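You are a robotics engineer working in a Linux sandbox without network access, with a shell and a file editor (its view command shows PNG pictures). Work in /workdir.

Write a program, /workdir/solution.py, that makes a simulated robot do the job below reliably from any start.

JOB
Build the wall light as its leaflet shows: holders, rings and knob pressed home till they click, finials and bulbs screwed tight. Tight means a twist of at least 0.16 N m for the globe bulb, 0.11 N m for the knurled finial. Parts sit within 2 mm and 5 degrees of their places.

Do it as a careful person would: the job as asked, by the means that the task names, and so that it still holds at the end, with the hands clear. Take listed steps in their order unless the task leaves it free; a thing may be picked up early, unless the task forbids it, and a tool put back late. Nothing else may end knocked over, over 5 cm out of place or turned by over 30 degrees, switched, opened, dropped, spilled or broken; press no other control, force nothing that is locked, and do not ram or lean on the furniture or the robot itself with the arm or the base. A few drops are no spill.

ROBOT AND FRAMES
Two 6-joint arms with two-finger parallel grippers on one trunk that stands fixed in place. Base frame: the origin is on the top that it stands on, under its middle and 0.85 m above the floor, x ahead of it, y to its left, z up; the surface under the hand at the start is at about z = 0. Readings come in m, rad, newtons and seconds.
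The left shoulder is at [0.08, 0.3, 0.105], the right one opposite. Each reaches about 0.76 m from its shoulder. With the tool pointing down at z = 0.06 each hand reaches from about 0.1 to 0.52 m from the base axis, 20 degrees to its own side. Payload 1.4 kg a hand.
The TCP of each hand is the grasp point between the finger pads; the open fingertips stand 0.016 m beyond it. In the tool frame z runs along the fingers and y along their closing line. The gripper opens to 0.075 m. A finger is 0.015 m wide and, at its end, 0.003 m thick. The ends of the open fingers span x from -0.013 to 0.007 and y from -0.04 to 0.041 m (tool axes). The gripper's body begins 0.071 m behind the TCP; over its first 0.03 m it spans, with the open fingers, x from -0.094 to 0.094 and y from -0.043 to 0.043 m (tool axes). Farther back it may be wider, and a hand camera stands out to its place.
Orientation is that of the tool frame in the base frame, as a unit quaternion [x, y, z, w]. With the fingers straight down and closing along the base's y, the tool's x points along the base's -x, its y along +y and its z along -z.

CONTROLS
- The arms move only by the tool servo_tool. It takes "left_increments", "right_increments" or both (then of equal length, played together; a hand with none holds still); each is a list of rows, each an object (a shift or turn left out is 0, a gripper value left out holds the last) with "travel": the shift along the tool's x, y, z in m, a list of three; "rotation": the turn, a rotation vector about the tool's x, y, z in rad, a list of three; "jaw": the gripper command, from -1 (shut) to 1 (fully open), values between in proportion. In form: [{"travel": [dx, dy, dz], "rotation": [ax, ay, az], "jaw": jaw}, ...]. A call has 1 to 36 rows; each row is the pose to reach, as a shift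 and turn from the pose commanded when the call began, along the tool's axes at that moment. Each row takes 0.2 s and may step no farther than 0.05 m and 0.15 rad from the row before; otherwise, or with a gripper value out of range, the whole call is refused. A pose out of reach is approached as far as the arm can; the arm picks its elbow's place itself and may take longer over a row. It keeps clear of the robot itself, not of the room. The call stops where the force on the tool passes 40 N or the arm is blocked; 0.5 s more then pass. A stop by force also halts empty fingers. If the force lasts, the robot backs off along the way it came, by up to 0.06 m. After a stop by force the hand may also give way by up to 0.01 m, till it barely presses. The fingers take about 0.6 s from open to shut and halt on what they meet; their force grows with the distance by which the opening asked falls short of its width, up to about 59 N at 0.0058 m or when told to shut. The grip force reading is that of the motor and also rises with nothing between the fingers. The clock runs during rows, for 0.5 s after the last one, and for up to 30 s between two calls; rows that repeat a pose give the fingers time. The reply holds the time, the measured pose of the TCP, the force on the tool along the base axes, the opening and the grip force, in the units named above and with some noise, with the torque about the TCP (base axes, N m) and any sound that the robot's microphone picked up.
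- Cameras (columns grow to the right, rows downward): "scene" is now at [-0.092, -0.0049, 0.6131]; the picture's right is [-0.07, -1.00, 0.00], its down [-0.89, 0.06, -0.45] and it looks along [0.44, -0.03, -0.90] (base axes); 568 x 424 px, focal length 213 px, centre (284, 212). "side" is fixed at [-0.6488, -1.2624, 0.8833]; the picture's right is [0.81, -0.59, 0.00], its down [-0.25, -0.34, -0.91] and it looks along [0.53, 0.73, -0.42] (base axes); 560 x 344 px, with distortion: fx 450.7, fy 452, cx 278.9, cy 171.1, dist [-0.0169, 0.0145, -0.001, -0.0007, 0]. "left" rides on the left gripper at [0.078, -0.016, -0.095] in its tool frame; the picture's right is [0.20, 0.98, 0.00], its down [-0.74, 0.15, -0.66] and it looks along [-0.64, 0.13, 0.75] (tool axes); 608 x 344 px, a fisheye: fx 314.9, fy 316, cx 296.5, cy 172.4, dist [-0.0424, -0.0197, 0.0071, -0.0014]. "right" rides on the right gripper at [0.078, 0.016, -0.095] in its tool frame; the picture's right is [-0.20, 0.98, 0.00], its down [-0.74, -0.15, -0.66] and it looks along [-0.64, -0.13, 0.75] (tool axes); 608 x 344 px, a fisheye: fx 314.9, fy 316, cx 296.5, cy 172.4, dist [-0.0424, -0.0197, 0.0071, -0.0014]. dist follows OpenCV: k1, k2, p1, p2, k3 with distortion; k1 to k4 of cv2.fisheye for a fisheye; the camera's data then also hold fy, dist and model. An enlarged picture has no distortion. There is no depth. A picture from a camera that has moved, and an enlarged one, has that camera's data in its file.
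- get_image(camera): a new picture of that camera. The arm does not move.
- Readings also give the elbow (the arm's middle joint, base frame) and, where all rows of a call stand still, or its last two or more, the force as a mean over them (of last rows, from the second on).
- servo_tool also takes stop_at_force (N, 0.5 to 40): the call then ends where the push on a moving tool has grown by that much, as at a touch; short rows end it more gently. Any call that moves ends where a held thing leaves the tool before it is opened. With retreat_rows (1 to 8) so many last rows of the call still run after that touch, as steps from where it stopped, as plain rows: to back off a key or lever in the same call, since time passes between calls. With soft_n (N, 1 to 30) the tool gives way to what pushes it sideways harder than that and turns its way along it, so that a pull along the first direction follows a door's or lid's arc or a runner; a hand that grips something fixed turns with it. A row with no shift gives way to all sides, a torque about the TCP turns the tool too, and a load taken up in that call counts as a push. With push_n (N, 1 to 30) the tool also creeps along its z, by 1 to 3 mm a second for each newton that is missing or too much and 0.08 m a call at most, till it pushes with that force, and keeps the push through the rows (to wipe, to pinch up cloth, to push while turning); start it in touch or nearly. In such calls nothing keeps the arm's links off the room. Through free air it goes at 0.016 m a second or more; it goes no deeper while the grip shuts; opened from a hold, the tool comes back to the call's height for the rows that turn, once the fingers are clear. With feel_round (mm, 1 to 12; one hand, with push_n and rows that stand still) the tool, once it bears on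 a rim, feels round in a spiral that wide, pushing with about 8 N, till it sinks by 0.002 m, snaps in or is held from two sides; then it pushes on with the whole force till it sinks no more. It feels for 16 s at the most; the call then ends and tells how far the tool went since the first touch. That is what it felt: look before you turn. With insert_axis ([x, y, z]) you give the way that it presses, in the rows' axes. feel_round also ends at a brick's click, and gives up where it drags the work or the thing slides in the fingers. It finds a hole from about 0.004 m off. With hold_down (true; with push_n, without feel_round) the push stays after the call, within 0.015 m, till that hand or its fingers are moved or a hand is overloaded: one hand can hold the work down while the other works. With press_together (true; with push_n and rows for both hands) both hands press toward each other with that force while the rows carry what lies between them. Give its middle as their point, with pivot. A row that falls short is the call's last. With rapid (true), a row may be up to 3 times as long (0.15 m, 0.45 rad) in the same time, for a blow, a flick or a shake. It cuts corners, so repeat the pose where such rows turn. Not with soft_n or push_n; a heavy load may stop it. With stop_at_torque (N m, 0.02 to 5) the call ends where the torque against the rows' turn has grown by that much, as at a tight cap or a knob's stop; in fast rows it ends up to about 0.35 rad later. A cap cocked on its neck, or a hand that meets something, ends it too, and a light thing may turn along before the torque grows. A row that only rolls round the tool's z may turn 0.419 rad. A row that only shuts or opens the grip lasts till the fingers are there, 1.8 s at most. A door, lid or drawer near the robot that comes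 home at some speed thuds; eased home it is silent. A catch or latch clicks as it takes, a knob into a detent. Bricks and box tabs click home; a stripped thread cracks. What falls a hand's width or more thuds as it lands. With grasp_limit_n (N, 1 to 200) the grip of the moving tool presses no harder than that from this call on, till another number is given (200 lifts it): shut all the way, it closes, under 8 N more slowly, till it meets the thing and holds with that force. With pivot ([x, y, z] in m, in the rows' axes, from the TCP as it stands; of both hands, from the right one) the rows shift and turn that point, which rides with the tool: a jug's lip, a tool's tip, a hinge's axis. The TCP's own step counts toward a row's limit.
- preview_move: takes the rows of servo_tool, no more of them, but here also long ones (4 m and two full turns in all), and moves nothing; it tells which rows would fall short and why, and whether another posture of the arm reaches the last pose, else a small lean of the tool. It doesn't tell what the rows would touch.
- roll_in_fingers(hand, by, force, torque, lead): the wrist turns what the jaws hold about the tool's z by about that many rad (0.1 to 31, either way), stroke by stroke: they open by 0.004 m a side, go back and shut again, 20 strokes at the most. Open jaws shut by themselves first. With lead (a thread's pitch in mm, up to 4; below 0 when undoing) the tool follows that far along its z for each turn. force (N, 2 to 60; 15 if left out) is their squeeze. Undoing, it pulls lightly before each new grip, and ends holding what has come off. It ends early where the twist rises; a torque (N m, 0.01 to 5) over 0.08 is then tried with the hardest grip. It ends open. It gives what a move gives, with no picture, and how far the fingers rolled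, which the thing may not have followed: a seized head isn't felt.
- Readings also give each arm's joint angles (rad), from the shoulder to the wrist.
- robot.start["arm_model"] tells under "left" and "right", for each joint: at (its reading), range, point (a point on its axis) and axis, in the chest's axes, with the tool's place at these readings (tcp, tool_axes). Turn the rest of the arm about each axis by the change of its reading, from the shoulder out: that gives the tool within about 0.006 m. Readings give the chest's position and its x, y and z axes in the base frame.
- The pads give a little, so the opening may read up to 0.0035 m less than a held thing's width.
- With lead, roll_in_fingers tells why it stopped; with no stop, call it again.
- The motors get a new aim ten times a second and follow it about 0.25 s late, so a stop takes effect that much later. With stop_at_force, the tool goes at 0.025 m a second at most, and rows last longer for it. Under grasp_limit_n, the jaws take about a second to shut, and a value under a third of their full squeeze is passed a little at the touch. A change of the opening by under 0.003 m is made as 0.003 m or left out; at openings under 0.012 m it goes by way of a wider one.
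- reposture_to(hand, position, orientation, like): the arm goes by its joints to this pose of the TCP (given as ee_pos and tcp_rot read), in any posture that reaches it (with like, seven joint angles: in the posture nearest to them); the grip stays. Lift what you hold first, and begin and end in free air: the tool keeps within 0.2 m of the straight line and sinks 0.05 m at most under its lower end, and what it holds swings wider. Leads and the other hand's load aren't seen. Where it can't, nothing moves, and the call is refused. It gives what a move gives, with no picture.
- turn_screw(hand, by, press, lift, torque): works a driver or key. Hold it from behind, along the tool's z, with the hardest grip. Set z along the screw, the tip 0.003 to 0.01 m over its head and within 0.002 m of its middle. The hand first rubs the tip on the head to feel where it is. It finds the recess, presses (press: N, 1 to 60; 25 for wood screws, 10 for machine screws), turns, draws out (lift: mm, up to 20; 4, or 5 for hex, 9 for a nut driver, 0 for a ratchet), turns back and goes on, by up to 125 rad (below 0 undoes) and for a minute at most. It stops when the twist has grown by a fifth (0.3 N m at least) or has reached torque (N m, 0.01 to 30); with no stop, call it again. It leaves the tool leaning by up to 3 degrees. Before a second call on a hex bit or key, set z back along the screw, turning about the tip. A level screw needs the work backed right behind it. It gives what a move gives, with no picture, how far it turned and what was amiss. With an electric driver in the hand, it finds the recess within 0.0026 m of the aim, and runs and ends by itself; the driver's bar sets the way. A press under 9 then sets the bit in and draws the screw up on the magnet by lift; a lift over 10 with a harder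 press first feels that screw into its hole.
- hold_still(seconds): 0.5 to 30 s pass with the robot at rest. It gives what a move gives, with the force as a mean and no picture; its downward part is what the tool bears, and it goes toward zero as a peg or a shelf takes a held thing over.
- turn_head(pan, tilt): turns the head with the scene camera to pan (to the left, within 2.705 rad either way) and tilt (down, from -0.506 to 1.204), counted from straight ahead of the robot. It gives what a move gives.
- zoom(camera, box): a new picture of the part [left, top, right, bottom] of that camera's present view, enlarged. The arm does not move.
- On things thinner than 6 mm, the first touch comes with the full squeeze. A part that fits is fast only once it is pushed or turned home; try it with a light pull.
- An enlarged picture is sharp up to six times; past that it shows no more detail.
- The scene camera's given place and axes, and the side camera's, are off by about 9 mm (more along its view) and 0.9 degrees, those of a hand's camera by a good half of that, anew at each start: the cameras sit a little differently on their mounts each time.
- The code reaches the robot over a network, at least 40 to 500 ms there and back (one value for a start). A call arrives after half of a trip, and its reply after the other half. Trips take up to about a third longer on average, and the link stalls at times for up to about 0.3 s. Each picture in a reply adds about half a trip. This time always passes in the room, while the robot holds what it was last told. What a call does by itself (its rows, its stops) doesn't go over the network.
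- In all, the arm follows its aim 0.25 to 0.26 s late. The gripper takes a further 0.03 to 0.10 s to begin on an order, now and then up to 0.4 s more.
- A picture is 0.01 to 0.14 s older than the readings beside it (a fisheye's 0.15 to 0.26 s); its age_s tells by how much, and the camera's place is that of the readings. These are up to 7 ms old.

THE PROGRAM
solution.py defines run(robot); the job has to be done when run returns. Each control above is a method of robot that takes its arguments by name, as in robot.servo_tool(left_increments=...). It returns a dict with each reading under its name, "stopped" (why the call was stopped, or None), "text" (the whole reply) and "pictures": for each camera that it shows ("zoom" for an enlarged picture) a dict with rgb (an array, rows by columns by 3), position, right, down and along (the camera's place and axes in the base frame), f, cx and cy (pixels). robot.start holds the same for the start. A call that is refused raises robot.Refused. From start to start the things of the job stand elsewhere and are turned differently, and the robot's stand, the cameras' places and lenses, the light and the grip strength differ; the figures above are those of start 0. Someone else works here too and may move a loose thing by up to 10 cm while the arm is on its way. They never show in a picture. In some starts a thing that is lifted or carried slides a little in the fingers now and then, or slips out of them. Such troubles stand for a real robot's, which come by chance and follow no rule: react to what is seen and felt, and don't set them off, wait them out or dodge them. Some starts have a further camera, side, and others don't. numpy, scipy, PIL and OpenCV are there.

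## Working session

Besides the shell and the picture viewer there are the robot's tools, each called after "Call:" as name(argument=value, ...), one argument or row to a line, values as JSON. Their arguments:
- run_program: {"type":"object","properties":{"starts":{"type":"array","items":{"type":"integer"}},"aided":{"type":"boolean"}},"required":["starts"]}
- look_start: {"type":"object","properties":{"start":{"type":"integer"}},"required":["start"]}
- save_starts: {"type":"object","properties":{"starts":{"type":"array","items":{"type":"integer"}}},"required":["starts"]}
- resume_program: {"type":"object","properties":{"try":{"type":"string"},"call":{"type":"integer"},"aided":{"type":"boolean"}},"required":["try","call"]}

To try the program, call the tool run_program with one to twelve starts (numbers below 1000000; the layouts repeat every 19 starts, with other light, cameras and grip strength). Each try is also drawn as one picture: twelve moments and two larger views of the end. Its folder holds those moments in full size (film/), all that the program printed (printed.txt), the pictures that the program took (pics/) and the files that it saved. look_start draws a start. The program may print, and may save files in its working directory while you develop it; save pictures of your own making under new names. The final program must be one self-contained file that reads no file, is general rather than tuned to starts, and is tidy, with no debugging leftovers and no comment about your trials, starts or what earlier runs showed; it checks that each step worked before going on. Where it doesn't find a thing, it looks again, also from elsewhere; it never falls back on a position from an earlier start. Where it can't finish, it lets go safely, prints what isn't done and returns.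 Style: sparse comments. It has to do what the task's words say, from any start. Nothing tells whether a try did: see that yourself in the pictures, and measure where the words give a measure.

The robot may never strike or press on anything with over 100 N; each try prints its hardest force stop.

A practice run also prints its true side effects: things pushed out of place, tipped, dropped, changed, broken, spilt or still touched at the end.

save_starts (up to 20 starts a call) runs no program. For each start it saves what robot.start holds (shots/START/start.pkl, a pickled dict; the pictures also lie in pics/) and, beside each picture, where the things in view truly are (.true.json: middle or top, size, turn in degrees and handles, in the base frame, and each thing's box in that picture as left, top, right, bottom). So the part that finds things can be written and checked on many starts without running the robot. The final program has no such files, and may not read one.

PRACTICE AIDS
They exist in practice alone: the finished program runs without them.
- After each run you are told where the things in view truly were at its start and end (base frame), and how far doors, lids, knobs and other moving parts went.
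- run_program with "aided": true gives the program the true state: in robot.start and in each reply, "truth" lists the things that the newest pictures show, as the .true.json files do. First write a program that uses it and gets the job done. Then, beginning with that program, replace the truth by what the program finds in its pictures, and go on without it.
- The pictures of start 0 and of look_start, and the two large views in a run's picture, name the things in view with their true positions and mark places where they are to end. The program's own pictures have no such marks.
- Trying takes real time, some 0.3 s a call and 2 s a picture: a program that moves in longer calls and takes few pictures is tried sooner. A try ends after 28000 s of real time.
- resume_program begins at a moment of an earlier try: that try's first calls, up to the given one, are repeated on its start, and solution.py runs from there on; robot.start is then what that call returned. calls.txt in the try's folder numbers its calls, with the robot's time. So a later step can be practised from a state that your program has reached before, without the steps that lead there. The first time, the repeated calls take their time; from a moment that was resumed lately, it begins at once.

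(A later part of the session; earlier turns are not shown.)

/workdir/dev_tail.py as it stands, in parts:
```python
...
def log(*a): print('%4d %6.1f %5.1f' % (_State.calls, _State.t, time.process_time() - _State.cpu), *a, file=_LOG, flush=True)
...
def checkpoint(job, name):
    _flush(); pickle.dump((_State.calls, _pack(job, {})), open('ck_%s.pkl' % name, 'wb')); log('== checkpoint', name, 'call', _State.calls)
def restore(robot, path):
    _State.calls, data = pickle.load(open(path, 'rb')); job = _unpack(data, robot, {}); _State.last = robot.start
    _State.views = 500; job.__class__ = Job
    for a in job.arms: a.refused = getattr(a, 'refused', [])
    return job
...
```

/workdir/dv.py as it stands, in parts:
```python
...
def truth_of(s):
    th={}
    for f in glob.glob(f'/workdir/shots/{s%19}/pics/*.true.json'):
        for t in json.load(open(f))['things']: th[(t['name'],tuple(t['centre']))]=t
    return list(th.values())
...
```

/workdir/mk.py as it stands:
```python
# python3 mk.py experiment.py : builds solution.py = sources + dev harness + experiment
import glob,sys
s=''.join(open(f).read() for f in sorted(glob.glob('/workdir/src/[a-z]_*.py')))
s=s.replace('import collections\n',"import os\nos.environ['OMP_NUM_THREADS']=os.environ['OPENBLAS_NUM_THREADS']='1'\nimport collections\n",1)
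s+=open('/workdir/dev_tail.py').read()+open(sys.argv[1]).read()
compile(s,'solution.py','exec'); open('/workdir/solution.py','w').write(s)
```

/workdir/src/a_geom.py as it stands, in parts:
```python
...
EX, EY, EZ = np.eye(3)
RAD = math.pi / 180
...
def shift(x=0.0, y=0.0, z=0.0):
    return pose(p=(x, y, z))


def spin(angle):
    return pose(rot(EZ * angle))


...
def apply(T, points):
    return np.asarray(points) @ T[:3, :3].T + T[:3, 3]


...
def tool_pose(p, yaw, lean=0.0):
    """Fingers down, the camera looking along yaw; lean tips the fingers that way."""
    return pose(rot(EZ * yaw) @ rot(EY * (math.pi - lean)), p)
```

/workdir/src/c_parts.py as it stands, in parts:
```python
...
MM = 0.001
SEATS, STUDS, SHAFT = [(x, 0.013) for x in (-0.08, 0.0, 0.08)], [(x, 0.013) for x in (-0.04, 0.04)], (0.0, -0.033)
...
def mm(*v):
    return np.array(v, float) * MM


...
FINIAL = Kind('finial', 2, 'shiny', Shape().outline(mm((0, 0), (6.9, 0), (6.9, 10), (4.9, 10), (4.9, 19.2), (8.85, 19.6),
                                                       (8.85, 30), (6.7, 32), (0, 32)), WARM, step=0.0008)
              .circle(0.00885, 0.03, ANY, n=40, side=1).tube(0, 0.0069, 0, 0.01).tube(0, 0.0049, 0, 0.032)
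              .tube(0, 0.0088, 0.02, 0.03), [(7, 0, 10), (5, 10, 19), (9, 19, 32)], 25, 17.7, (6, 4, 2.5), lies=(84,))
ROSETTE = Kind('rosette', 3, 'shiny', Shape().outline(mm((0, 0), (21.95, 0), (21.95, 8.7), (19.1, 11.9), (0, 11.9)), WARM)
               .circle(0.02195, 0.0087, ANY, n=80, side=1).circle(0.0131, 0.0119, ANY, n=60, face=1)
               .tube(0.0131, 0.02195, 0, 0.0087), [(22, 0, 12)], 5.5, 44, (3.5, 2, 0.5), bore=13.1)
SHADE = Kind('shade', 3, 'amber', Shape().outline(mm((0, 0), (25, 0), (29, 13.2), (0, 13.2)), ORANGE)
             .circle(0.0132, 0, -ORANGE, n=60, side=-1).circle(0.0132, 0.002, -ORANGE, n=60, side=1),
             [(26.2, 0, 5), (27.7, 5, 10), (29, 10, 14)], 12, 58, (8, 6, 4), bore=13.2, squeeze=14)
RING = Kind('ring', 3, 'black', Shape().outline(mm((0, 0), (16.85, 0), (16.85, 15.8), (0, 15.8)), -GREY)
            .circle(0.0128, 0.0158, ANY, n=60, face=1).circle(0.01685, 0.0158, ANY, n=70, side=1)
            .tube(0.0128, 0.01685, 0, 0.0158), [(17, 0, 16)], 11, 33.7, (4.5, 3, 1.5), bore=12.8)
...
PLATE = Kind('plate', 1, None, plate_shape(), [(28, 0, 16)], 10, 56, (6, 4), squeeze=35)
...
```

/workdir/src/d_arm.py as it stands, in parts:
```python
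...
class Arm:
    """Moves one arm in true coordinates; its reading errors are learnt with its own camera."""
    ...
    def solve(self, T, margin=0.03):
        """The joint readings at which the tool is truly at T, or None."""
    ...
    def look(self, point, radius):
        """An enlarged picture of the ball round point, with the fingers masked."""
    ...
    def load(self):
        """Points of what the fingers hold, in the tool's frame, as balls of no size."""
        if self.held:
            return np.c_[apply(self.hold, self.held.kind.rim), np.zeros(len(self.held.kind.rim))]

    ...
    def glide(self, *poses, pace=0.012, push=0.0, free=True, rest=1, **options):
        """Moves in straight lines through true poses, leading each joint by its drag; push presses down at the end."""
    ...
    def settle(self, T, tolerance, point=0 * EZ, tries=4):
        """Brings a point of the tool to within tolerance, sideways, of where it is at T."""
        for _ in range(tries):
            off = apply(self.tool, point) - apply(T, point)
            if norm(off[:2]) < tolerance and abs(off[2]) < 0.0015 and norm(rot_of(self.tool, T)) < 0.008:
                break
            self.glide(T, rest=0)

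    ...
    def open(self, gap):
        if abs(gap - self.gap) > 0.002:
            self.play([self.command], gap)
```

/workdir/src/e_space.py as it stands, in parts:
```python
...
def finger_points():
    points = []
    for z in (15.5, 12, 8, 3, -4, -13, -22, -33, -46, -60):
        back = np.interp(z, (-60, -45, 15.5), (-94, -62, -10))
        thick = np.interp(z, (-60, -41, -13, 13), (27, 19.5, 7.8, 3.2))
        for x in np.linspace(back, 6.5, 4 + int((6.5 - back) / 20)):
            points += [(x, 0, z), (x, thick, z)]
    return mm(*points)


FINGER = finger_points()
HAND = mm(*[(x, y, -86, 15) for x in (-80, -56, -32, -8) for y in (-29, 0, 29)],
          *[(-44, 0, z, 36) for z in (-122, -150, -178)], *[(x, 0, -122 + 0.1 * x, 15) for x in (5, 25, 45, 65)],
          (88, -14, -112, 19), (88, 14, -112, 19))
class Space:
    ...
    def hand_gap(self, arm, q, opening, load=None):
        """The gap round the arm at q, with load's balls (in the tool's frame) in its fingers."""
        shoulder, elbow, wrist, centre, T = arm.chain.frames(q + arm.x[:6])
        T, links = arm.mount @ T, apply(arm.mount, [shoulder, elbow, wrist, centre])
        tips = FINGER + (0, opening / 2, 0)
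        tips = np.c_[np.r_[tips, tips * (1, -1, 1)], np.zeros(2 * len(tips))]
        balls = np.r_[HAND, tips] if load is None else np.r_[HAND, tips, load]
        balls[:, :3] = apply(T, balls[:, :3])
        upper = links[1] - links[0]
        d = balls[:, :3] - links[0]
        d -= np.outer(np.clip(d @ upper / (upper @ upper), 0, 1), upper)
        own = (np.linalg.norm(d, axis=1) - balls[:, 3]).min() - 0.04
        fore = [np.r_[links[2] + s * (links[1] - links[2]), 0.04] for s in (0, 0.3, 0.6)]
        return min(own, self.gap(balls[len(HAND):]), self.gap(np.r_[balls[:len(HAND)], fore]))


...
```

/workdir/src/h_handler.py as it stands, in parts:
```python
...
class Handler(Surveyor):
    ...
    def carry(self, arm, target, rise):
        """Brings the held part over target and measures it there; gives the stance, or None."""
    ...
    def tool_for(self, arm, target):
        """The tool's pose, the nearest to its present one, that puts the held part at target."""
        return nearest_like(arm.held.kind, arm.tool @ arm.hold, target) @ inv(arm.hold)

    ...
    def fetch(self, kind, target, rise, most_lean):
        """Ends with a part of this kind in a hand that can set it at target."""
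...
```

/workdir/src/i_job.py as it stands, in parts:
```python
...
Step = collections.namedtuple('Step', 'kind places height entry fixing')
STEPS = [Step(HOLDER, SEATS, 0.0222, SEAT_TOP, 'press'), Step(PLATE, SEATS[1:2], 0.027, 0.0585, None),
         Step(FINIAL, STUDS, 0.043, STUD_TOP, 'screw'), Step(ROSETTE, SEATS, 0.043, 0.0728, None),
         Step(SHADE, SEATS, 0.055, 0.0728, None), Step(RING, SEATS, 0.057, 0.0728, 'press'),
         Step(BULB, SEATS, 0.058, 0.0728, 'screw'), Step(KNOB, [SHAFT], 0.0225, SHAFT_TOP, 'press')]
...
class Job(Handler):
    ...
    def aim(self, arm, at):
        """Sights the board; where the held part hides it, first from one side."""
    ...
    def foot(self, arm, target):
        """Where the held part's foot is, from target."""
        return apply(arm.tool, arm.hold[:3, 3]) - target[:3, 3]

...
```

```bash
cd /workdir && cat src/h_handler.py src/i_job.py dev_tail.py; cat ex/h3.py; ls ex runs
```

```text
# ---------------------------------------------------------------- handling

TIP, HOVER = 0.016, 0.035
Stance = collections.namedtuple('Stance', 'cost tool gap')
Plan = collections.namedtuple('Plan', 'cost arm thing clasp pick target put')


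def cheapest(options):
    return min(filter(None, options), key=lambda option: option.cost, default=None)


def clasp(kind, lean, depth):
    """The tool's pose in the frame of the part that it holds."""
    return tool_pose(EZ * kind.grip, 0, lean) @ shift(x=0.002, z=depth - TIP)


def ways_round(kind, T):
    """The part's pose turned about its axis in each way that it may be taken, with a cost."""
    if kind is PLATE:
        return [(T, 0), (T @ spin(math.pi), 0)]
    if T[2, 2] > 0.9 or T[2, 2] < -0.9:
        return [(T @ spin(k * math.pi / 12), 0) for k in range(24)]
    y = unit(cross(EZ, T[:3, 2]))
    T = pose(np.c_[cross(y, T[:3, 2]), y, T[:3, 2]], T[:3, 3])
    return [(T @ spin(half + a), abs(a)) for half in (0, math.pi) for a in (0, -0.25, 0.25, -0.5, 0.5)]


def nearest_like(kind, T, target):
    """The target, turned about its axis to be as like T as it can."""
    x = inv(target)[:3, :3] @ between(T[:3, 2], target[:3, 2]) @ T[:3, 0]
    turn = math.atan2(x[1], x[0])
    return target @ spin(round(turn / math.pi) * math.pi if kind is PLATE else turn)


class Handler(Surveyor):
    """Picks parts up and sets them down."""

    def stance(self, arm, space, kind, T, G, rise, least=0.001):
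        """The handiest pose of the tool for a part at T, held at G, that is free for a straight rise."""
        options, best = [], None
        for turned, cost in ways_round(kind, T):
            tool = turned @ G
            q = arm.solve(tool, 0.05) if tool[2, 2] < -0.35 else None
            top = None if q is None else arm.solve(shift(z=rise) @ tool, 0.04)
            if top is not None and all(abs(top - refused).max() > 0.15 for refused in arm.refused):
                cramped = max(0, 0.15 - min(arm.chain.margin(q), arm.chain.margin(top)))
                options.append((cost + 1.5 * (1 + tool[2, 2]) + 3 * cramped + 0.1 * abs(q[5]), tool, q, top))
        for cost, tool, q, top in sorted(options, key=lambda o: o[0]):
            for extra, play in ((0, 0.016), (0.1, 0.01), (0.25, 0.006)):
                if best and cost + extra >= best.cost:
                    break
                opening = min(0.075, kind.width + play)
                gap = space.hand_gap(arm, q, opening)
                if gap > least:
                    gap = min(gap, *(space.hand_gap(arm, q + s * (top - q), opening) for s in (0.15, 0.35, 0.65, 1)))
                if gap > least:
                    best = cheapest([best, Stance(cost + extra + (max(0, 0.009 - gap) / 0.008) ** 2, tool, opening)])
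        return best

    def plan(self, arm, thing, target, rise, most_lean, lean_cost=1.0):
        """The handiest way for this arm to take a thing straight to target."""
        kind, space, best = thing.kind, self.bench.space(arm, [thing], others=False), None
        leans = [a * RAD for a in range(-90, 91, 6) if abs(a) <= most_lean]
        for cost, lean, depth in sorted((lean_cost * abs(a) + 0.15 * k, a, d) for a in leans for k, d in enumerate(kind.depths)):
            if best and cost >= best.cost:
                break
            G = clasp(kind, lean, depth)
            pick = self.stance(arm, space, kind, thing.T, G, HOVER)
            put = pick and self.stance(arm, space, kind, target, G, rise)
            if put:
                best = cheapest([best, Plan(cost + pick.cost + put.cost, arm, thing, G, pick, target, put)])
        return best

    def free_spots(self, thing, arms):
        """Clear places on the bench or a tray, the handiest for these arms first."""
        bench, spots = self.bench, []
        space = Space(bench.furniture() + [s for t in bench.things if t is not thing for s in t.solids()])
        for xy in (vec(x, y) for x in np.arange(0.1, bench.back, 0.02) for y in np.arange(*bench.ends, 0.02)):
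            reach = [norm(xy - arm.foot[:2, 3]) for arm in arms]
            floors = {bench.floor(xy + d) for d in itertools.product((-0.035, 0.035), repeat=2)}
            if min(reach) > 0.17 and max(reach) < 0.44 and len(floors) == 1:
                gap = space.gap(np.array([[*xy, bench.floor(xy) + 0.025, 0.02]]))
                if gap > thing.kind.radius - 0.008:
                    spots.append((3 * max(abs(r - 0.29) for r in reach) + 15 * (Space.FAR - gap) + 0.3 * norm(xy - thing.centre[:2]), xy))
        chosen = []
        for _, xy in sorted(spots, key=lambda s: s[0]):
            if all(norm(xy - other) > 0.05 for other in chosen):
                chosen.append(xy)
        return chosen

    def rests(self, thing, arm, worker, lying):
        """Poses in which arm may set a thing down for worker."""
        kind = thing.kind
        for xy in self.free_spots(thing, {arm, worker})[:5]:
            out = xy - worker.foot[:2, 3]
            for tilt, yaw in [(t * RAD, a) for t in kind.lies[:1] for a in (0, math.pi)] if lying else [(0, 0)] * (kind is not BULB):
                yield kind.resting(xy, self.bench.floor(xy), tilt, math.atan2(out[1], out[0]) + yaw)

    def detour(self, thing, worker):
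        """A way to set a thing down where worker can take it better: standing, or else lying to be stood up."""
        for lying, arm in itertools.product((False, True), sorted(self.arms, key=lambda a: a is not worker)):
            plans = [self.plan(arm, thing, T, 0.025, 90, 0.1) for T in self.rests(thing, arm, worker, lying)]
            if any(plans):
                return cheapest(p._replace(cost=p.cost + 0.05 * k) for k, p in enumerate(plans) if p)
        return None

    def inspect(self, arm, thing):
        """Looks at a thing from close by; one that is not there is forgotten and looked for round about."""
        kind, bench = thing.kind, self.bench
        distance, radius = (0.3, 0.16) if kind is PLATE else (0.17, kind.height / 2 + 0.03)
        axis = thing.T[:3, 2] if kind is HOLDER and not thing.upright else None
        if self.stand_over(arm, thing.centre, distance, axis):
            return self.refind(arm, thing, self.view_from_hand(arm, thing.centre, radius), thorough=True)
        thing.sure = True
        return True

    def refind(self, arm, thing, view, thorough=False):
        """Corrects a thing's pose from a close view; True where it is about as it was thought to be."""
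        kind, before, bench = thing.kind, copy.copy(thing), self.bench
        fits = [rest_fit(view, kind, thing.T, 0.003, tries=1500)]
        if kind is not PLATE and (thorough or not fits[0] or fits[0].score < 0.6):
            others = [(t.kind, t.T) for t in bench.things if t is not thing and t.score > 0.55]
            fits += spot(view, kind, bench.floor, lambda xy: np.linalg.norm(xy - before.centre[:2], axis=-1) < 0.025, others, 2)
        fit = max(filter(None, fits), key=lambda f: f.score, default=None)
        log('refind', kind.name, [f and round(f.score, 2) for f in fits], fit and (kind.centre(fit.T) - before.centre) * 1e3, fit and fit.T[:3, 2], fit and fit.sure)
        if not fit or fit.score < 0.5:
            bench.things.remove(thing)
            if self.stand_over(arm, before.centre, 0.28):
                bench.take_in(self.view_from_hand(arm, before.centre, 0.15), [kind])
            return False
        thing.seen(fit)
        return norm(thing.centre - before.centre) < 0.008 and angle_of(thing.T[:3, 2], before.T[:3, 2]) < 0.25

    def pick(self, plan):
        """Takes the planned thing; False where it has to be planned anew."""
        arm, thing, kind = plan.arm, plan.thing, plan.thing.kind
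        self.make_room(arm)
        if not thing.upright and (thing.sharpness < 3500 or not thing.sure) and not self.inspect(arm, thing):
            return False
        taken = plan.pick.tool @ inv(plan.clasp)
        tool = nearest_like(kind, taken, thing.T) @ plan.clasp
        above = arm.solve(shift(z=HOVER) @ tool, 0.01)
        if above is None or not self.travel(arm, above, gap=min(0.075, plan.pick.gap + 0.02), rest=2):
            arm.refused.append(arm.solve(shift(z=HOVER) @ plan.pick.tool))
            return False
        view = self.view_from_hand(arm, thing.centre, 0.11 if kind is PLATE else max(kind.radius, kind.height / 2) + 0.02)
        if not self.refind(arm, thing, view):
            return False
        tool = nearest_like(kind, taken, thing.T) @ plan.clasp
        reach = kind.height - kind.grip + kind.depths[0] + 0.004 if thing.upright else kind.radius + 0.012
        stopped = arm.glide(shift(z=min(reach, HOVER)) @ tool, gap=plan.pick.gap)
        arm.settle(shift(z=min(reach, HOVER)) @ tool, 0.001)
        stopped = stopped or arm.glide(shift(z=0.004) @ tool, pace=0.008) or arm.glide(tool, rest=0)
        off = arm.tool[:3, 3] - tool[:3, 3]
        log('at part', stopped, off * 1e3, arm.force)
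        if not stopped and norm(off) < 0.004:
            arm.settle(tool, 0.001, tries=2)
            hold = inv(arm.tool) @ nearest_like(kind, taken, thing.T)
            arm.grip(kind.squeeze)
            log('gripped', arm.opening, arm.reply[arm.name + '_grip_force'], (arm.tool[:3, 3] - tool[:3, 3]) * 1e3)
            if -0.005 < arm.opening - kind.width < 0.002:
                arm.held, arm.hold = thing, centred(kind, hold)
                arm.glide(shift(z=0.012) @ arm.tool, shift(z=HOVER) @ arm.tool)
                return self.holding(arm)
            arm.open(plan.pick.gap)
        elif stopped:
            arm.refused.append(above)
        arm.glide(shift(z=HOVER) @ tool)
        thing.sharpness = 1
        return False

    def holding(self, arm):
        """Is the part still in the fingers? One that has slipped out is forgotten."""
        if arm.held and arm.opening < arm.held.kind.width - 0.007:
            log('LOST', arm.held.kind.name, arm.opening)
            self.bench.things.remove(arm.held)
            arm.held = None
        return arm.held is not None

    def sight_held(self, arm):
        """Measures how the part sits in the fingers."""
        kind = arm.held.kind
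        size = 0.1 if kind is PLATE else max(kind.radius, kind.height / 2) + 0.012
        view = arm.look(apply(arm.tool @ arm.hold, EZ * kind.height / 2), size)
        view.cov = np.zeros((6, 6))
        about = adjoint(inv(arm.hold) @ pose(p=apply(arm.hold, EZ * kind.grip)))
        for doubt in (1, 4):
            spread = about * vec(0.0012 * doubt, 0.0005, 0.001 * doubt, 0.008, 0.03 * doubt, 0.008)
            fit = find(view, kind.shape, view.T @ inv(arm.eye) @ arm.hold, spread, tries=1500 * doubt)
            log('held', kind.name, fit and round(fit.quality, 2), fit and fit.count, fit and np.linalg.solve(about, untwist(inv(arm.hold) @ arm.eye @ fit.C)) * 1e3)
            if fit and fit.quality > 0.5:
                arm.hold = arm.eye @ fit.C
                return True
        return False

    def carry(self, arm, target, rise):
        """Brings the held part over target and measures it there; gives the stance, or None."""
        for _ in range(4):
            hold = arm.hold
            stance = self.stance(arm, self.bench.space(arm, [arm.held]), arm.held.kind, target, inv(hold), rise, -0.003)
            if stance is None:
                break
            above = arm.solve(shift(z=rise) @ stance.tool)
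            arrived = self.travel(arm, above, rest=2)
            if not self.holding(arm):
                break
            if not arrived:
                arm.refused.append(above)
            elif not self.sight_held(arm) or norm(arm.hold[:3, 3] - hold[:3, 3]) < 0.003:
                return stance
        return None

    def tool_for(self, arm, target):
        """The tool's pose, the nearest to its present one, that puts the held part at target."""
        return nearest_like(arm.held.kind, arm.tool @ arm.hold, target) @ inv(arm.hold)

    def release(self, arm, gap, rise):
        thing, tool = arm.held, arm.tool
        thing.T, arm.held = tool @ arm.hold, None
        arm.open(gap)
        arm.glide(shift(z=0.01) @ tool, shift(z=rise) @ tool)

    def set_down(self, arm, targets):
        """Sets the held part down in the first of these poses that the arm can reach."""
        thing = arm.held
        for target in targets:
            stance = self.carry(arm, target, 0.025)
            if stance:
                tool = self.tool_for(arm, target)
                arm.glide(shift(z=0.005) @ tool)
                arm.settle(shift(z=0.005) @ tool, 0.002, tries=2)
                arm.glide(shift(z=-0.002) @ tool, pace=0.004, free=False)
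                log('set down', (arm.tool[:3, 3] - tool[:3, 3]) * 1e3, arm.force)
                self.release(arm, stance.gap, 0.025)
                thing.T = shift(*(thing.centre - thing.kind.centre(target))[:2]) @ target
            if not self.holding(arm):
                return
        raise Trouble(f'there is no place to put the {thing.kind.name} down')

    def put_aside(self, arm, worker):
        self.set_down(arm, itertools.chain(*(self.rests(arm.held, arm, worker, lying) for lying in (False, True)), [arm.held.T]))

    def fetch(self, kind, target, rise, most_lean):
        """Ends with a part of this kind in a hand that can set it at target."""
        worker = min(self.arms, key=lambda arm: norm(arm.foot[:2, 3] - target[:2, 3]))
        for _ in range(12):
            things = self.candidates(kind)
            plan = cheapest(self.plan(arm, thing, target, rise, most_lean) for thing in things for arm in self.arms)
            direct = plan is not None
            plan = plan or next(filter(None, (self.detour(thing, worker) for thing in things)), None)
            if plan is None:
                raise Trouble(f'no way to take the {kind.name}')
            log('plan', kind.name, plan.arm.name, 'direct' * direct, 'cost %.2f' % plan.cost, plan.thing.centre * 1e3, 'lean %.0f' % (math.asin(plan.clasp[0, 2]) / RAD), plan.pick.cost, plan.pick.gap, plan.put.cost, plan.put.gap, plan.target[:3, 3] * 1e3)
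            if self.pick(plan):
                if direct:
                    return plan
                self.set_down(plan.arm, [plan.target, plan.thing.T])
        raise Trouble(f'the {kind.name} will not come to hand')

    def candidates(self, kind):
        things = [t for t in self.bench.loose(kind) if t.score > 0.5]
        if not things:
            raise Trouble(f'no {kind.name} is to be found')
        return sorted(things, key=lambda t: -t.score)


def centred(kind, hold):
    """How a part at hold, in the tool's frame, sits once the fingers have shut on it."""
    at = apply(hold, EZ * kind.grip)
    R = hold[:3, :3]
    if kind is PLATE:
        R = between(R[:, 1], EY * np.sign(R[1, 1])) @ R
    elif kind is not BULB:
        R = between(R[:, 2], unit(R[:, 2] * (1, 0, 1))) @ R
    return pose(R, at * (1, 0, 1)) @ shift(z=-kind.grip)


# ---------------------------------------------------------------- assembly

# a part's places on the board, the height of its foot there, and the height at which the foot enters
Step = collections.namedtuple('Step', 'kind places height entry fixing')
STEPS = [Step(HOLDER, SEATS, 0.0222, SEAT_TOP, 'press'), Step(PLATE, SEATS[1:2], 0.027, 0.0585, None),
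         Step(FINIAL, STUDS, 0.043, STUD_TOP, 'screw'), Step(ROSETTE, SEATS, 0.043, 0.0728, None),
         Step(SHADE, SEATS, 0.055, 0.0728, None), Step(RING, SEATS, 0.057, 0.0728, 'press'),
         Step(BULB, SEATS, 0.058, 0.0728, 'screw'), Step(KNOB, [SHAFT], 0.0225, SHAFT_TOP, 'press')]
PROBES = [(0, 0)] + [(r * math.cos(a), r * math.sin(a)) for r, n in ((0.001, 5), (0.002, 9)) for a in np.arange(n) * 2 * math.pi / n]


class Job(Handler):
    def sight_board(self, arm, at, least=0.4):
        """Where a point of the board lies for this arm, as a level frame."""
        bench = self.bench
        view = self.view_from_hand(arm, apply(bench.board, (*at, 0.04)), 0.085)
        cover = [(arm.held.kind.shape, inv(arm.eye) @ arm.hold)] if arm.held else []
        for doubt in (1, 8) if least > 0.3 else (1,):
            spread = np.diag(vec(0.001 * doubt, 0.001 * doubt, 0.0005, 0.002, 0.002, 0.008 * doubt))
            fit = find(view, bench.assembly(), bench.board, spread, cover, 1000 * doubt)
            log('board', fit and round(fit.quality, 2), fit and fit.count, fit and untwist(inv(bench.board) @ fit.T) * 1e3)
            if fit and fit.quality > least:
                p = apply(fit.T, (*at, 0.05))
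                board = levelled(fit.T)
                board = pose(p=p - apply(board, (*at, 0.05))) @ board
                bench.move_board(levelled(board))
                return board
        return None

    def aim(self, arm, at):
        """Sights the board; where the held part hides it, first from one side."""
        board, home, tool = self.sight_board(arm, at), arm.q, arm.tool
        for side in (0.07, -0.07) * (board is None):
            q = arm.solve(shift(z=0.015) @ tool @ shift(y=side))
            if q is not None and self.travel(arm, q, rest=2):
                board = self.sight_board(arm, at)
            if board is not None:
                self.travel(arm, home, rest=2)
                closer = self.sight_board(arm, at, 0.1)
                return board if closer is None else closer
        return board

    def foot(self, arm, target):
        """Where the held part's foot is, from target."""
        return apply(arm.tool, arm.hold[:3, 3]) - target[:3, 3]

    def enter(self, arm, step, target):
        """Feels the held part in over its rim; gives the place where it went in, or None."""
        entry, push = step.entry - step.height, 4 if step.fixing == 'press' else 0
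        for x, y in PROBES:
            at = lambda z: self.tool_for(arm, shift(x, y, entry + z) @ target)
            arm.glide(at(0.003), pace=0.006)
            arm.settle(at(0.003), 0.0005, arm.hold[:3, 3], tries=3)
            before = self.foot(arm, target)
            arm.glide(at(-0.007), pace=0.004, free=False, rest=2, push=push)
            off = self.foot(arm, target)
            log('probe', before * 1e3, off * 1e3, entry * 1e3, arm.force)
            if not self.holding(arm):
                return None
            if off[2] < entry - 0.0022:
                return shift(*off[:2] / 2) @ target
        return None

    def press(self, arm, target):
        """Presses the held part home, harder and harder till it clicks."""
        arm.heard = ''
        arm.grip(60)
        for force in (6, 12, 18, 24, 29, 33):
            arm.glide(self.tool_for(arm, target), push=force, free=False, rest=2)
            log('press', force, self.foot(arm, target) * 1e3, arm.force, arm.opening)
            if 'snap' in arm.heard or 'click' in arm.heard:
                break
        arm.glide(arm.tool, free=False)
        return 'snap' in arm.heard or 'click' in arm.heard

    def lower(self, arm, target):
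        """Lets the held part down till it rests."""
        arm.glide(self.tool_for(arm, shift(z=0.003) @ target), free=False, pace=0.008)
        log('lower', self.foot(arm, target) * 1e3, arm.force)
        arm.glide(self.tool_for(arm, shift(z=-0.004) @ target), free=False, pace=0.004, rest=2)
        log('lower', self.foot(arm, target) * 1e3, arm.force)
        down = self.foot(arm, target)[2] < 0.002
        arm.glide(arm.tool, free=False)
        return down

    def bring(self, step, at):
        """Fetches a part and sets it into its place; gives the plan and the place as the arm sees it."""
        place, rise = shift(*at, step.height), step.entry - step.height + 0.014
        plan = self.fetch(step.kind, self.bench.board @ place, rise, 42)
        stance = self.carry(plan.arm, self.bench.board @ place, rise)
        board = self.aim(plan.arm, at)
        return plan._replace(put=stance), self.enter(plan.arm, step, board @ place)

    def fit(self, step, at):
        plan, target = self.bring(step, at)
        arm, thing = plan.arm, plan.thing
        done = self.press(arm, target) if step.fixing == 'press' else self.lower(arm, target)
        log('DONE' if done else 'FAILED', step.kind.name, at)
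        self.release(arm, plan.put.gap, step.entry - step.height + 0.014)
        thing.place = shift(*at, step.height)
        self.bench.move_board(self.bench.board)
        return done


# ---- development harness (not part of the final program)
import pickle, time, os, traceback, sys
np.set_printoptions(precision=2, suppress=True, linewidth=220)
_LOG = open('log.txt', 'w')
class _State: calls = 0; t = 0.0; views = 0; truth = None; cpu = time.process_time()
def log(*a): print('%4d %6.1f %5.1f' % (_State.calls, _State.t, time.process_time() - _State.cpu), *a, file=_LOG, flush=True)
_PLAIN = ('time_s', 'left_', 'right_', 'chest ', 'head pan', 'left joints allow', 'right joints allow')
class _Robot:
    def __init__(s, robot): s._r = robot; s.start = robot.start; s.Refused = robot.Refused
    def __getattr__(s, name):
        f = getattr(s._r, name)
        def call(**k):
            _State.calls += 1
            r = f(**k)
            _State.t = r.get('time_s', _State.t); _State.last = r
            if r.get('truth'): _State.truth = r['truth']
            extra = [l[:300] for l in r.get('text', '').splitlines() if name not in ('zoom', 'get_image') and not l.startswith(_PLAIN)]
            if r.get('stopped') or extra: log('   *', name, r.get('stopped'), extra)
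            return r
        return call
def _record(cls):
    plain = cls.look
    def look(self, *a, **k):
        v = plain(self, *a, **k); v.cam = getattr(self, 'name', 'scene'); v.n = _State.views; v.call = _State.calls
        v.truth = _State.last.get('truth'); v.opening = getattr(self, 'opening', None); v.eye = getattr(self, 'eye', None)
        _State.views += 1; _flush(); _PENDING.append(v)
        return v
    cls.look = look
_PENDING = []
def _flush():
    while _PENDING:
        v = _PENDING.pop(); d = {k: x for k, x in vars(v).items() if k != 'layers'}
        d['rgb'] = cv2.imencode('.png', v.rgb)[1]; d['blocked'] = cv2.imencode('.png', v.blocked)[1]
        pickle.dump(d, open('view%03d.pkl' % v.n, 'wb'))
_record(Arm); _record(Bench)
_KINDS = {k.name: k for k in (PLATE, *ROUND_KINDS)}
_CLASSES = {c.__name__: c for c in list(globals().values()) if isinstance(c, type) and c.__module__ == Arm.__module__}
def _pack(o, memo):
    if id(o) in memo: return memo[id(o)]
    if isinstance(o, Kind): return ('#kind', o.name)
    if isinstance(o, _Robot): return ('#robot',)
    if isinstance(o, (View, Fit)): return None
    if type(o).__name__ in _CLASSES:
        d = memo[id(o)] = {'#class': type(o).__name__}
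        d.update({k: _pack(v, memo) for k, v in vars(o).items()}); return d
    if isinstance(o, (list, tuple)): return type(o)(_pack(v, memo) for v in o)
    if isinstance(o, dict): return {k: _pack(v, memo) for k, v in o.items() if k not in ('rgb', 'truth')}
    return o
def _unpack(o, robot, memo):
    if id(o) in memo: return memo[id(o)]
    if isinstance(o, tuple) and o and isinstance(o[0], str) and o[0][0] == '#': return robot if o[0] == '#robot' else _KINDS[o[1]]
    if isinstance(o, dict) and '#class' in o:
        name = o['#class']; cls = _CLASSES.get('Job', _CLASSES[name]) if name in ('Surveyor', 'Handler', 'Job') else _CLASSES[name]
        x = memo[id(o)] = object.__new__(cls)
        vars(x).update({k: _unpack(v, robot, memo) for k, v in o.items() if k != '#class'}); return x
    if isinstance(o, (list, tuple)): return type(o)(_unpack(v, robot, memo) for v in o)
    if isinstance(o, dict): return {k: _unpack(v, robot, memo) for k, v in o.items()}
    return o
def checkpoint(job, name):
    _flush(); pickle.dump((_State.calls, _pack(job, {})), open('ck_%s.pkl' % name, 'wb')); log('== checkpoint', name, 'call', _State.calls)
def restore(robot, path):
    _State.calls, data = pickle.load(open(path, 'rb')); job = _unpack(data, robot, {}); _State.last = robot.start
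    _State.views = 500; job.__class__ = Job
    for a in job.arms: a.refused = getattr(a, 'refused', [])
    return job
def show_things(bench):
    for t in sorted(bench.things, key=lambda t: t.kind.name):
        log('   ', t.kind.name, (t.centre * 1e3).round(1), 'axis', t.T[:3, 2].round(2), 'score %.2f sharp %.0f' % (t.score, t.sharpness), 'fitted' * t.fitted)
def run(robot):
    cv2.setNumThreads(1)
    robot = _Robot(robot)
    try:
        develop(robot)
    except Exception:
        log(traceback.format_exc()); print(traceback.format_exc()[-600:])
    finally:
        _flush(); log('end')
def develop(robot):
    job = restore(robot, '/workdir/runs/018_start11/ck_holder2.pkl')
    job.fit(STEPS[1], SEATS[1]); checkpoint(job, 'plate')
    step = STEPS[2]; at = STUDS[0]
    place, rise = shift(*at, step.height), step.entry - step.height + 0.014
    plan = job.fetch(step.kind, job.bench.board @ place, rise, 42); arm = plan.arm
    job.carry(arm, job.bench.board @ place, rise)
    target = job.aim(arm, at) @ place
    at = lambda z: job.tool_for(arm, shift(z=z) @ target)
    arm.glide(at(0.013)); arm.settle(at(0.013), 0.0004, arm.hold[:3, 3])
    job.target = target
    checkpoint(job, 'over')
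    for z in (11, 9, 7, 5, 3, 1, -1):
        arm.glide(at(z * MM), free=False, rest=1); log(z, job.foot(arm, target) * 1e3, arm.force)
    checkpoint(job, 'on')
ex:
guard.py
h1.py
h2.py
h3.py
phys.py
phys2.py
survey.py
txt.py

runs:
002_start0
003_start0
004_start0
005_start0
006_start0
006_start19
006_start2
007_start0
008_start0
008_start12
008_start15
008_start17
008_start2
008_start5
008_start9
009_start9
010_start0
010_start1
010_start13
010_start9
011_start11
012_start11
013_start11
014_start0
014_start11
015_start11
016_start11
017_start0
018_start11
019_start11
```

```bash
cd /workdir && cat runs/019_start11/log.txt | cut -c1-260; ls runs/019_start11; cat vw.py dv.py
```

```text
 247    0.0   0.3 plan plate left direct cost 0.65 [393.38 496.82  15.74] lean 0 0.10176021264536982 0.07200000000000001 0.39588914193014013 0.07200000000000001 [262.85 207.27  27.  ]
 249  419.6   0.4 refind plate [np.float64(0.85)] [ 2.64  0.64 -3.73] [-0.  0.  1.] True
 253  424.8   0.5 at part None [-0.6   0.09 -0.09] [2.4 1.  1.1]
 254  426.4   0.5 gripped 0.0559 34.9 [-0.71 -0.18 -1.58]
 257  431.9   0.7 held plate 0.83 285 [-0.43  0.   -1.69 -1.85 -6.94 -0.71]
 258  431.9   0.9 board 0.18 79 [-0.33 -0.18 -0.22  0.36  0.09 -0.01]
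 258  431.9   1.3 board 0.18 79 [-0.34 -0.17 -0.19  0.37  0.05  0.  ]
 260  434.8   1.6 board 0.84 661 [-0.14 -0.27  0.4   0.64  1.18  0.56]
 262  437.1   1.8 board 0.19 79 [-0.72  0.25 -0.15  0.39 -0.36 -1.13]
 266  442.7   1.8 probe [ 0.08  0.04 33.96] [ 0.29 -0.13 25.04] 31.5 [-0.6  0.   1.1]
 267  444.4   1.8 lower [-0.11 -0.37  4.09] [ 0.8 -0.9  0.2]
 268  446.2   1.8 lower [ 0.55 -0.32  2.03] [-0.2 -1.   4.8]
 269  447.2   1.8 FAILED plate (0.0, 0.013)
 271  450.1   1.8 == checkpoint plate call 271
 271  450.1   2.2 plan finial left direct cost 2.56 [244.94 406.64  13.57] lean 42 1.055486072717776 0.027700000000000002 0.4741618941051828 0.0337 [230.4  182.52  43.  ]
 273  453.4   2.6 refind finial [np.float64(0.74), np.float64(0.76)] [-1.11 -2.66  0.98] [-0.3   0.95  0.1 ] True
 275  457.0   2.9 refind finial [np.float64(0.64)] [1.09 1.91 1.03] [-0.3   0.95  0.1 ] True
 279  461.8   2.9 at part None [ 0.19 -0.25  5.55] [0.2 0.1 5.3]
 280  463.6   3.2 plan finial left direct cost 2.51 [244.92 405.9   15.59] lean 42 1.0050329973292258 0.027700000000000002 0.4741618941051828 0.0337 [230.4  182.52  43.  ]
 282  466.1   3.6 refind finial [np.float64(0.82), np.float64(0.71)] [-0.31 -0.85 -1.05] [-0.3   0.95  0.11] True
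 284  468.7   3.9 refind finial [np.float64(0.69)] [0.18 0.6  0.93] [-0.29  0.95  0.1 ] True
 287  472.6   3.9 at part None [-0.62 -0.23  5.16] [ 1.1 -0.1  5.2]
 288  474.4   4.2 plan finial left direct cost 2.54 [244.79 405.65  15.47] lean 42 1.035938730129369 0.027700000000000002 0.4741618941051828 0.0337 [230.4  182.52  43.  ]
 290  476.9   4.7 refind finial [np.float64(0.83), np.float64(0.72)] [-0.61 -0.98 -0.51] [-0.3   0.95  0.11] True
 292  479.4   4.9 refind finial [np.float64(0.69)] [0.57 0.8  0.17] [-0.29  0.95  0.1 ] True
 296  484.6   5.0 at part None [0.16 0.17 5.57] [ 1.1 -0.7  7.1]
 297  486.4   5.3 plan finial left direct cost 2.61 [244.76 405.47  15.13] lean 42 1.1003316677733685 0.027700000000000002 0.4741618941051828 0.0337 [230.4  182.52  43.  ]
 299  488.9   5.7 refind finial [np.float64(0.7), np.float64(0.69)] [-0.04 -0.71 -0.41] [-0.29  0.95  0.11] True
 301  491.5   5.9 refind finial [np.float64(0.66)] [0.14 0.63 1.05] [-0.3   0.95  0.11] True
 305  496.3   6.0 at part None [ 0.14 -0.29  3.95] [-1.1 -0.2  4.4]
 308  499.4   6.0 gripped 0.0167 28.4 [-1.95 -1.13  3.46]
 311  506.7   6.3 held finial 0.39 57 [ 0.17 -1.39 -0.06  7.14 -4.55 -6.44]
 311  506.7   6.7 held finial 0.41 61 [ 0.18 -1.39 -0.07  7.35 -4.64 -6.64]
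 312  506.7   6.9 board 0.73 447 [ 0.44 -0.91  1.64 -1.64 -3.03 -0.17]
 316  510.7   6.9 == checkpoint over call 316
 317  511.7   6.9 11 [ 1.09 -0.8  11.15] [-0.6 -1.   1.5]
 318  512.7   6.9 9 [ 0.75 -0.59 10.13] [ 0.5 -2.6  2. ]
 319  513.6   6.9 7 [ 0.86 -0.35 10.06] [ 0.2 -1.5  2.7]
 320  514.6   6.9 5 [ 3.4  -1.34  9.9 ] [0.2 2.2 4.7]
 321  515.5   6.9 3 [ 4.86 -1.93  9.81] [-1.2  0.7  5.5]
 322  516.5   6.9 1 [ 7.43 -2.2   9.07] [-0.4  0.3  4.5]
 323  517.5   6.9 -1 [ 8.38 -1.91  8.94] [ 1.9 -0.2  6.1]
 323  517.5   6.9 == checkpoint on call 323
 323  517.5   6.9 end
calls.txt
ck_on.pkl
ck_over.pkl
ck_plate.pkl
film
film.png
log.txt
pics
printed.txt
solution.py
view500.pkl
view501.pkl
view502.pkl
view503.pkl
view504.pkl
view505.pkl
view506.pkl
view507.pkl
view508.pkl
view509.pkl
view510.pkl
view511.pkl
view512.pkl
view513.pkl
view514.pkl
# python3 vw.py run[:start] cols scale n1 n2 a-b ... -> tmp/a.png
exec(open('/workdir/dv.py').read())
d=rundir(sys.argv[1]); ns=[]
for a in sys.argv[4:]:
    ns+=list(range(int(a.split('-')[0]),int(a.split('-')[1])+1)) if '-' in a else [int(a)]
tile([shown(vload(d,n),float(sys.argv[3])) for n in ns if os.path.exists(f'{d}/view{n:03d}.pkl')],'/workdir/tmp/a.png',int(sys.argv[2]))
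# offline helpers
import glob,pickle,sys,os,time
for _f in sorted(glob.glob('/workdir/src/[a-z]_*.py')): exec(open(_f).read())
from PIL import Image
np.set_printoptions(precision=4,suppress=True,linewidth=200)
def recs(d,tag=None):
    out=[pickle.load(open(f,'rb')) for f in sorted(glob.glob(d+'/rec*.pkl'))]
    return [p for p in out if tag is None or p['tag']==tag]
def draw(view,shape,C,k=2,img=None,col=(0,255,255)):
    im=cv2.resize(view.rgb,None,fx=k,fy=k,interpolation=cv2.INTER_CUBIC) if img is None else img
    for u in Trace(view,shape,C).uv: cv2.circle(im,tuple(np.round(((u+.5)*k-.5)*8).astype(int)),7,col,-1,cv2.LINE_AA,3)
    return im
def tile(ims,out,cols=2):
    h=max(i.shape[0] for i in ims);w=max(i.shape[1] for i in ims)
    M=np.zeros((h*((len(ims)+cols-1)//cols),w*cols,3),np.uint8)
    for k,i in enumerate(ims): M[k//cols*h:k//cols*h+i.shape[0],k%cols*w:k%cols*w+i.shape[1]]=i
    Image.fromarray(M).save(out)
def gn(view,shape,C,sched=(10,6,4,3,2,2),prior=None):
    for reach in sched:
        tr=Trace(view,shape,C); o,g=tr.search(reach); J=tr.slopes(C); w0=np.clip(g/0.1,0,1)*(g>0.03); d=np.zeros(6)
        for it in range(4):
            w=w0/(1+((o-J@d)/(reach*0.35))**2)
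            d=np.linalg.solve(J.T@(J*w[:,None])+np.diag([1e3]*3+[30]*3),J.T@(w*o))
        C=C@twist(d)
    return C,np.mean((np.abs(o-J@d)<1)&(g>0.03))
import json
def truth_of(s):
    th={}
    for f in glob.glob(f'/workdir/shots/{s%19}/pics/*.true.json'):
        for t in json.load(open(f))['things']: th[(t['name'],tuple(t['centre']))]=t
    return list(th.values())
def log(*a): pass
def vload(d,n):
    x=pickle.load(open(f'{d}/view{n:03d}.pkl','rb')); v=object.__new__(View); vars(v).update(x); v.layers={}
    v.rgb=cv2.imdecode(x['rgb'],-1); v.blocked=cv2.imdecode(x['blocked'],-1); return v
def vall(d): return [vload(d,int(f[-7:-4])) for f in sorted(glob.glob(d+'/view*.pkl'))]
def shown(v,k=1.0):
    im=v.rgb.copy(); im[v.blocked>0]=im[v.blocked>0]*.6+np.array((100,0,0))
    cv2.putText(im,'%d %s c%d'%(v.n,v.cam,v.call),(4,20),0,.7,(255,255,0),2)
    return cv2.resize(im,None,fx=k,fy=k,interpolation=cv2.INTER_AREA)
def rundir(a):
    a=str(a); return a if '/' in a else sorted(glob.glob(f'/workdir/runs/{int(a.split(":")[0]):03d}_*'+(f'start{a.split(":")[1]}' if ':' in a else '')))[0]
```

```bash
cd /workdir && ls runs/019_start11 | tail -12; python3 vw.py 19 3 0.7 505-507 512-516 
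```

```text
view503.pkl
view504.pkl
view505.pkl
view506.pkl
view507.pkl
view508.pkl
view509.pkl
view510.pkl
view511.pkl
view512.pkl
view513.pkl
view514.pkl
```

View /workdir/tmp/a.png

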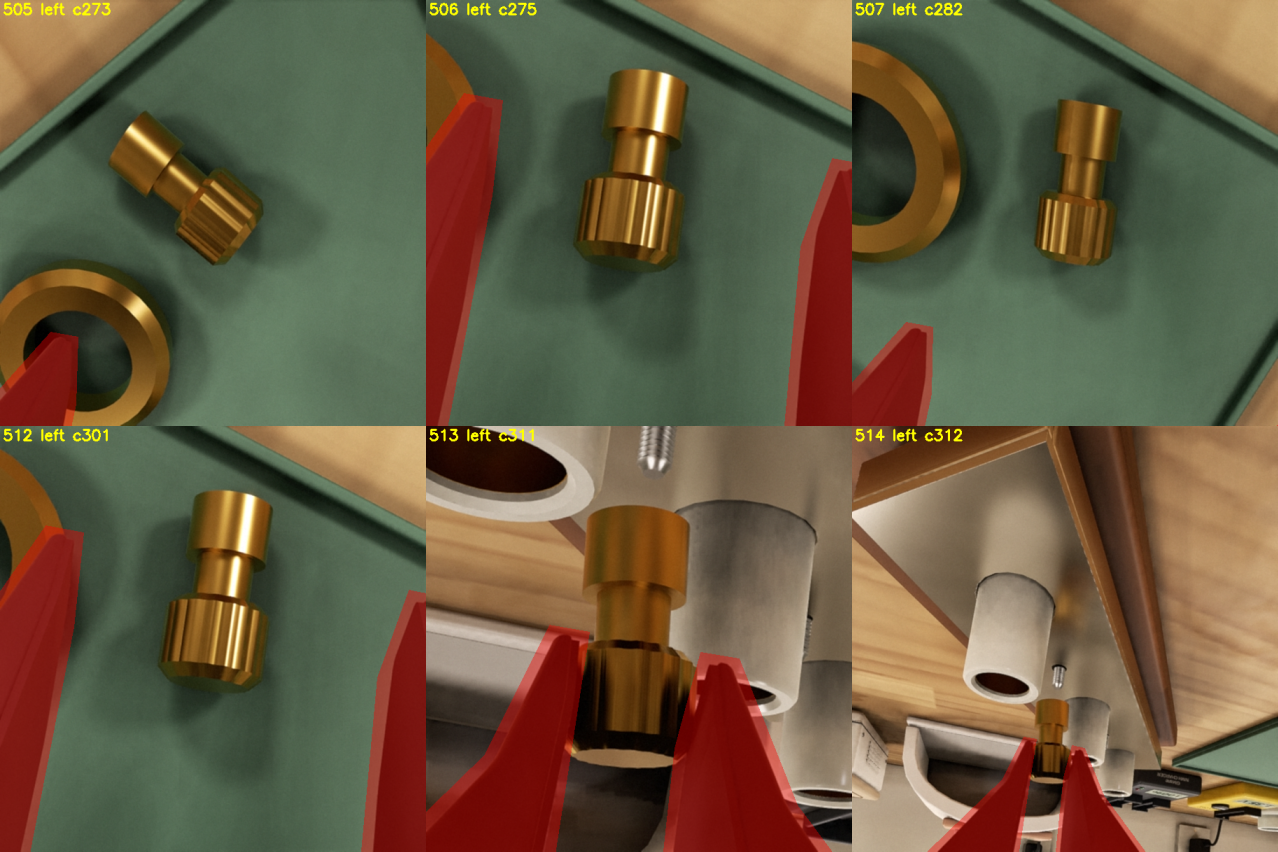

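```bash
cd /workdir && python3 - <<'E'
import re
p='src/e_space.py'; s=open(p).read()
s=s.replace("""            points += [(x, 0, z), (x, thick, z)]
    return mm(*points)""","""            points += [(x, y, z, np.interp(z, (-60, -13, 8), (8, 2.5, 0))) for y in (0, thick)]
    return mm(*points)""")
s=s.replace("""        tips = FINGER + (0, opening / 2, 0)
        tips = np.c_[np.r_[tips, tips * (1, -1, 1)], np.zeros(2 * len(tips))]
        balls = np.r_[HAND, tips] if load is None else np.r_[HAND, tips, load]""","""        tips = FINGER + (0, opening / 2, 0, 0)
        balls = np.concatenate([HAND, tips, tips * (1, -1, 1, 1)] + ([] if load is None else [load]))""")
open(p,'w').write(s)
p='src/i_job.py'; s=open(p).read()
s=s.replace("Step(PLATE, SEATS[1:2], 0.027,","Step(PLATE, SEATS[1:2], 0.028,").replace("Step(FINIAL, STUDS, 0.043,","Step(FINIAL, STUDS, 0.044,").replace("Step(ROSETTE, SEATS, 0.043,","Step(ROSETTE, SEATS, 0.044,").replace("Step(SHADE, SEATS, 0.055,","Step(SHADE, SEATS, 0.056,").replace("Step(RING, SEATS, 0.057,","Step(RING, SEATS, 0.058,")
open(p,'w').write(s)
E
cat > t_reach.py <<'E'
exec(open('/workdir/dv.py').read())
st=pickle.load(open('shots/0/start.pkl','rb'))
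class R: start=st
arms=[Arm(R,n) for n in ('left','right')]
for L in range(19):
    th=truth_of(L); b=[t for t in th if 'back' in t['name']][0]
    if L==0: print(b)
    c=b['centre']; yaw=b['turn']*RAD if 'turn' in b else None
    out=[]
    B=shift(c[0],c[1])@spin(yaw)
    for at,z in [(a,.108) for a in SEATS]+[(a,.069) for a in STUDS]:
        best=[]
        for lean in (0,10,20):
            m=0
            for arm in arms:
              for lb in ((0,),(-1,1))[lean>0]:
                p=apply(B,(*at,z))
                ok=[arm.solve(tool_pose(p,y*RAD,lb*lean*RAD),.04) is not None and arm.solve(tool_pose(p+(0,0,.03),y*RAD,lb*lean*RAD),.04) is not None for y in range(0,360,5)]
                m=max(m,sum(ok)*5)
            best.append(m)
        out.append('/'.join(map(str,best)))
    print(L,np.round(c[:2],3),round(yaw/RAD),out)
E
python3 t_reach.py 2>&1 | tail -25
```

```text
{'name': 'light backboard', 'centre': [0.351, -0.002, 0.027], 'size': [0.27, 0.1, 0.053], 'yaw': -78.0, 'tilt': 0, 'foot_top_z': [0.0, 0.053], 'box': [-22, -128, 173, 70]}
Traceback (most recent call last):
  File "/workdir/t_reach.py", line 10, in <module>
    B=shift(c[0],c[1])@spin(yaw)
                       ~~~~^^^^^
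  File "<string>", line 54, in spin
TypeError: unsupported operand type(s) for *: 'float' and 'NoneType'
```

```bash
cd /workdir && sed -i "s/b\['turn'\]\*RAD if 'turn' in b else None/b['yaw']*RAD/" t_reach.py && python3 t_reach.py 2>&1 | tail -20
```

```text
{'name': 'light backboard', 'centre': [0.351, -0.002, 0.027], 'size': [0.27, 0.1, 0.053], 'yaw': -78.0, 'tilt': 0, 'foot_top_z': [0.0, 0.053], 'box': [-22, -128, 173, 70]}
0 [ 0.351 -0.002] -78 ['130/200/180', '0/70/145', '50/165/170', '245/235/210', '180/235/205']
1 [0.291 0.291] 20 ['205/185/165', '250/235/200', '245/235/200', '255/270/285', '250/260/220']
2 [0.273 0.103] -51 ['255/235/195', '245/235/205', '100/190/180', '250/260/220', '245/235/225']
3 [0.278 0.305] 25 ['175/170/150', '255/235/195', '245/235/205', '255/275/285', '250/260/220']
4 [0.294 0.285] 158 ['245/235/200', '250/240/200', '210/185/165', '250/260/225', '255/270/285']
5 [0.344 0.2  ] -97 ['245/235/200', '245/235/200', '245/220/190', '245/255/225', '245/235/225']
6 [0.289 0.291] 8 ['190/180/160', '250/235/200', '250/240/200', '255/270/285', '250/260/220']
7 [0.309 0.286] -147 ['245/235/195', '245/235/205', '255/225/195', '245/255/225', '250/265/235']
8 [0.266 0.301] 123 ['250/240/200', '255/220/190', '230/190/170', '255/265/240', '255/275/290']
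9 [0.309 0.199] 12 ['255/220/190', '245/235/205', '245/230/190', '255/265/230', '245/255/225']
10 [0.319 0.288] -92 ['250/235/205', '250/240/200', '245/235/205', '245/255/225', '245/255/225']
11 [0.283 0.189] 37 ['255/230/195', '255/235/205', '245/235/205', '250/265/240', '250/260/220']
12 [0.292 0.292] 54 ['255/215/185', '255/235/195', '250/235/205', '255/265/280', '250/260/220']
13 [0.274 0.208] 159 ['245/235/195', '250/235/200', '210/185/165', '245/255/225', '255/270/280']
14 [0.309 0.187] 149 ['170/210/190', '250/235/200', '255/215/185', '250/250/220', '250/265/225']
15 [0.31  0.053] -8 ['250/235/200', '240/220/190', '0/125/155', '245/255/220', '245/235/220']
16 [0.348 0.301] -89 ['245/235/195', '245/235/205', '245/235/195', '250/255/220', '250/255/220']
17 [0.308 0.086] -60 ['250/240/200', '245/230/195', '0/130/160', '245/255/225', '245/235/225']
18 [0.286 0.313] -156 ['245/235/200', '255/235/205', '225/190/170', '250/260/225', '255/270/285']
```

```bash
cd /workdir && cat > ex/f1.py <<'E'
def develop(robot):
    job = restore(robot, '/workdir/runs/019_start11/ck_plate.pkl')
    for t in job.bench.things:
        if t.kind is PLATE: t.place = shift(*SEATS[1], 0.028)
    step = STEPS[2]; at = STUDS[0]
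    place, rise = shift(*at, step.height), step.entry - step.height + 0.014
    plan = job.fetch(step.kind, job.bench.board @ place, rise, 6); arm = plan.arm
    job.carry(arm, job.bench.board @ place, rise)
    target = job.aim(arm, at) @ place
    at = lambda z: job.tool_for(arm, shift(z=z) @ target)
    arm.glide(at(0.012)); arm.settle(at(0.012), 0.0004, arm.hold[:3, 3])
    job.target = target
    arm.look(target[:3, 3] + EZ * 0.015, 0.03)
    checkpoint(job, 'over')
    for z in (10, 8, 6, 4, 2, 0, -2):
        arm.glide(at(z * MM), free=False, rest=1); log(z, job.foot(arm, target) * 1e3, arm.force)
    arm.look(target[:3, 3] + EZ * 0.015, 0.03)
    checkpoint(job, 'on')
E
python3 mk.py ex/f1.py
```

```text
(no output)
```

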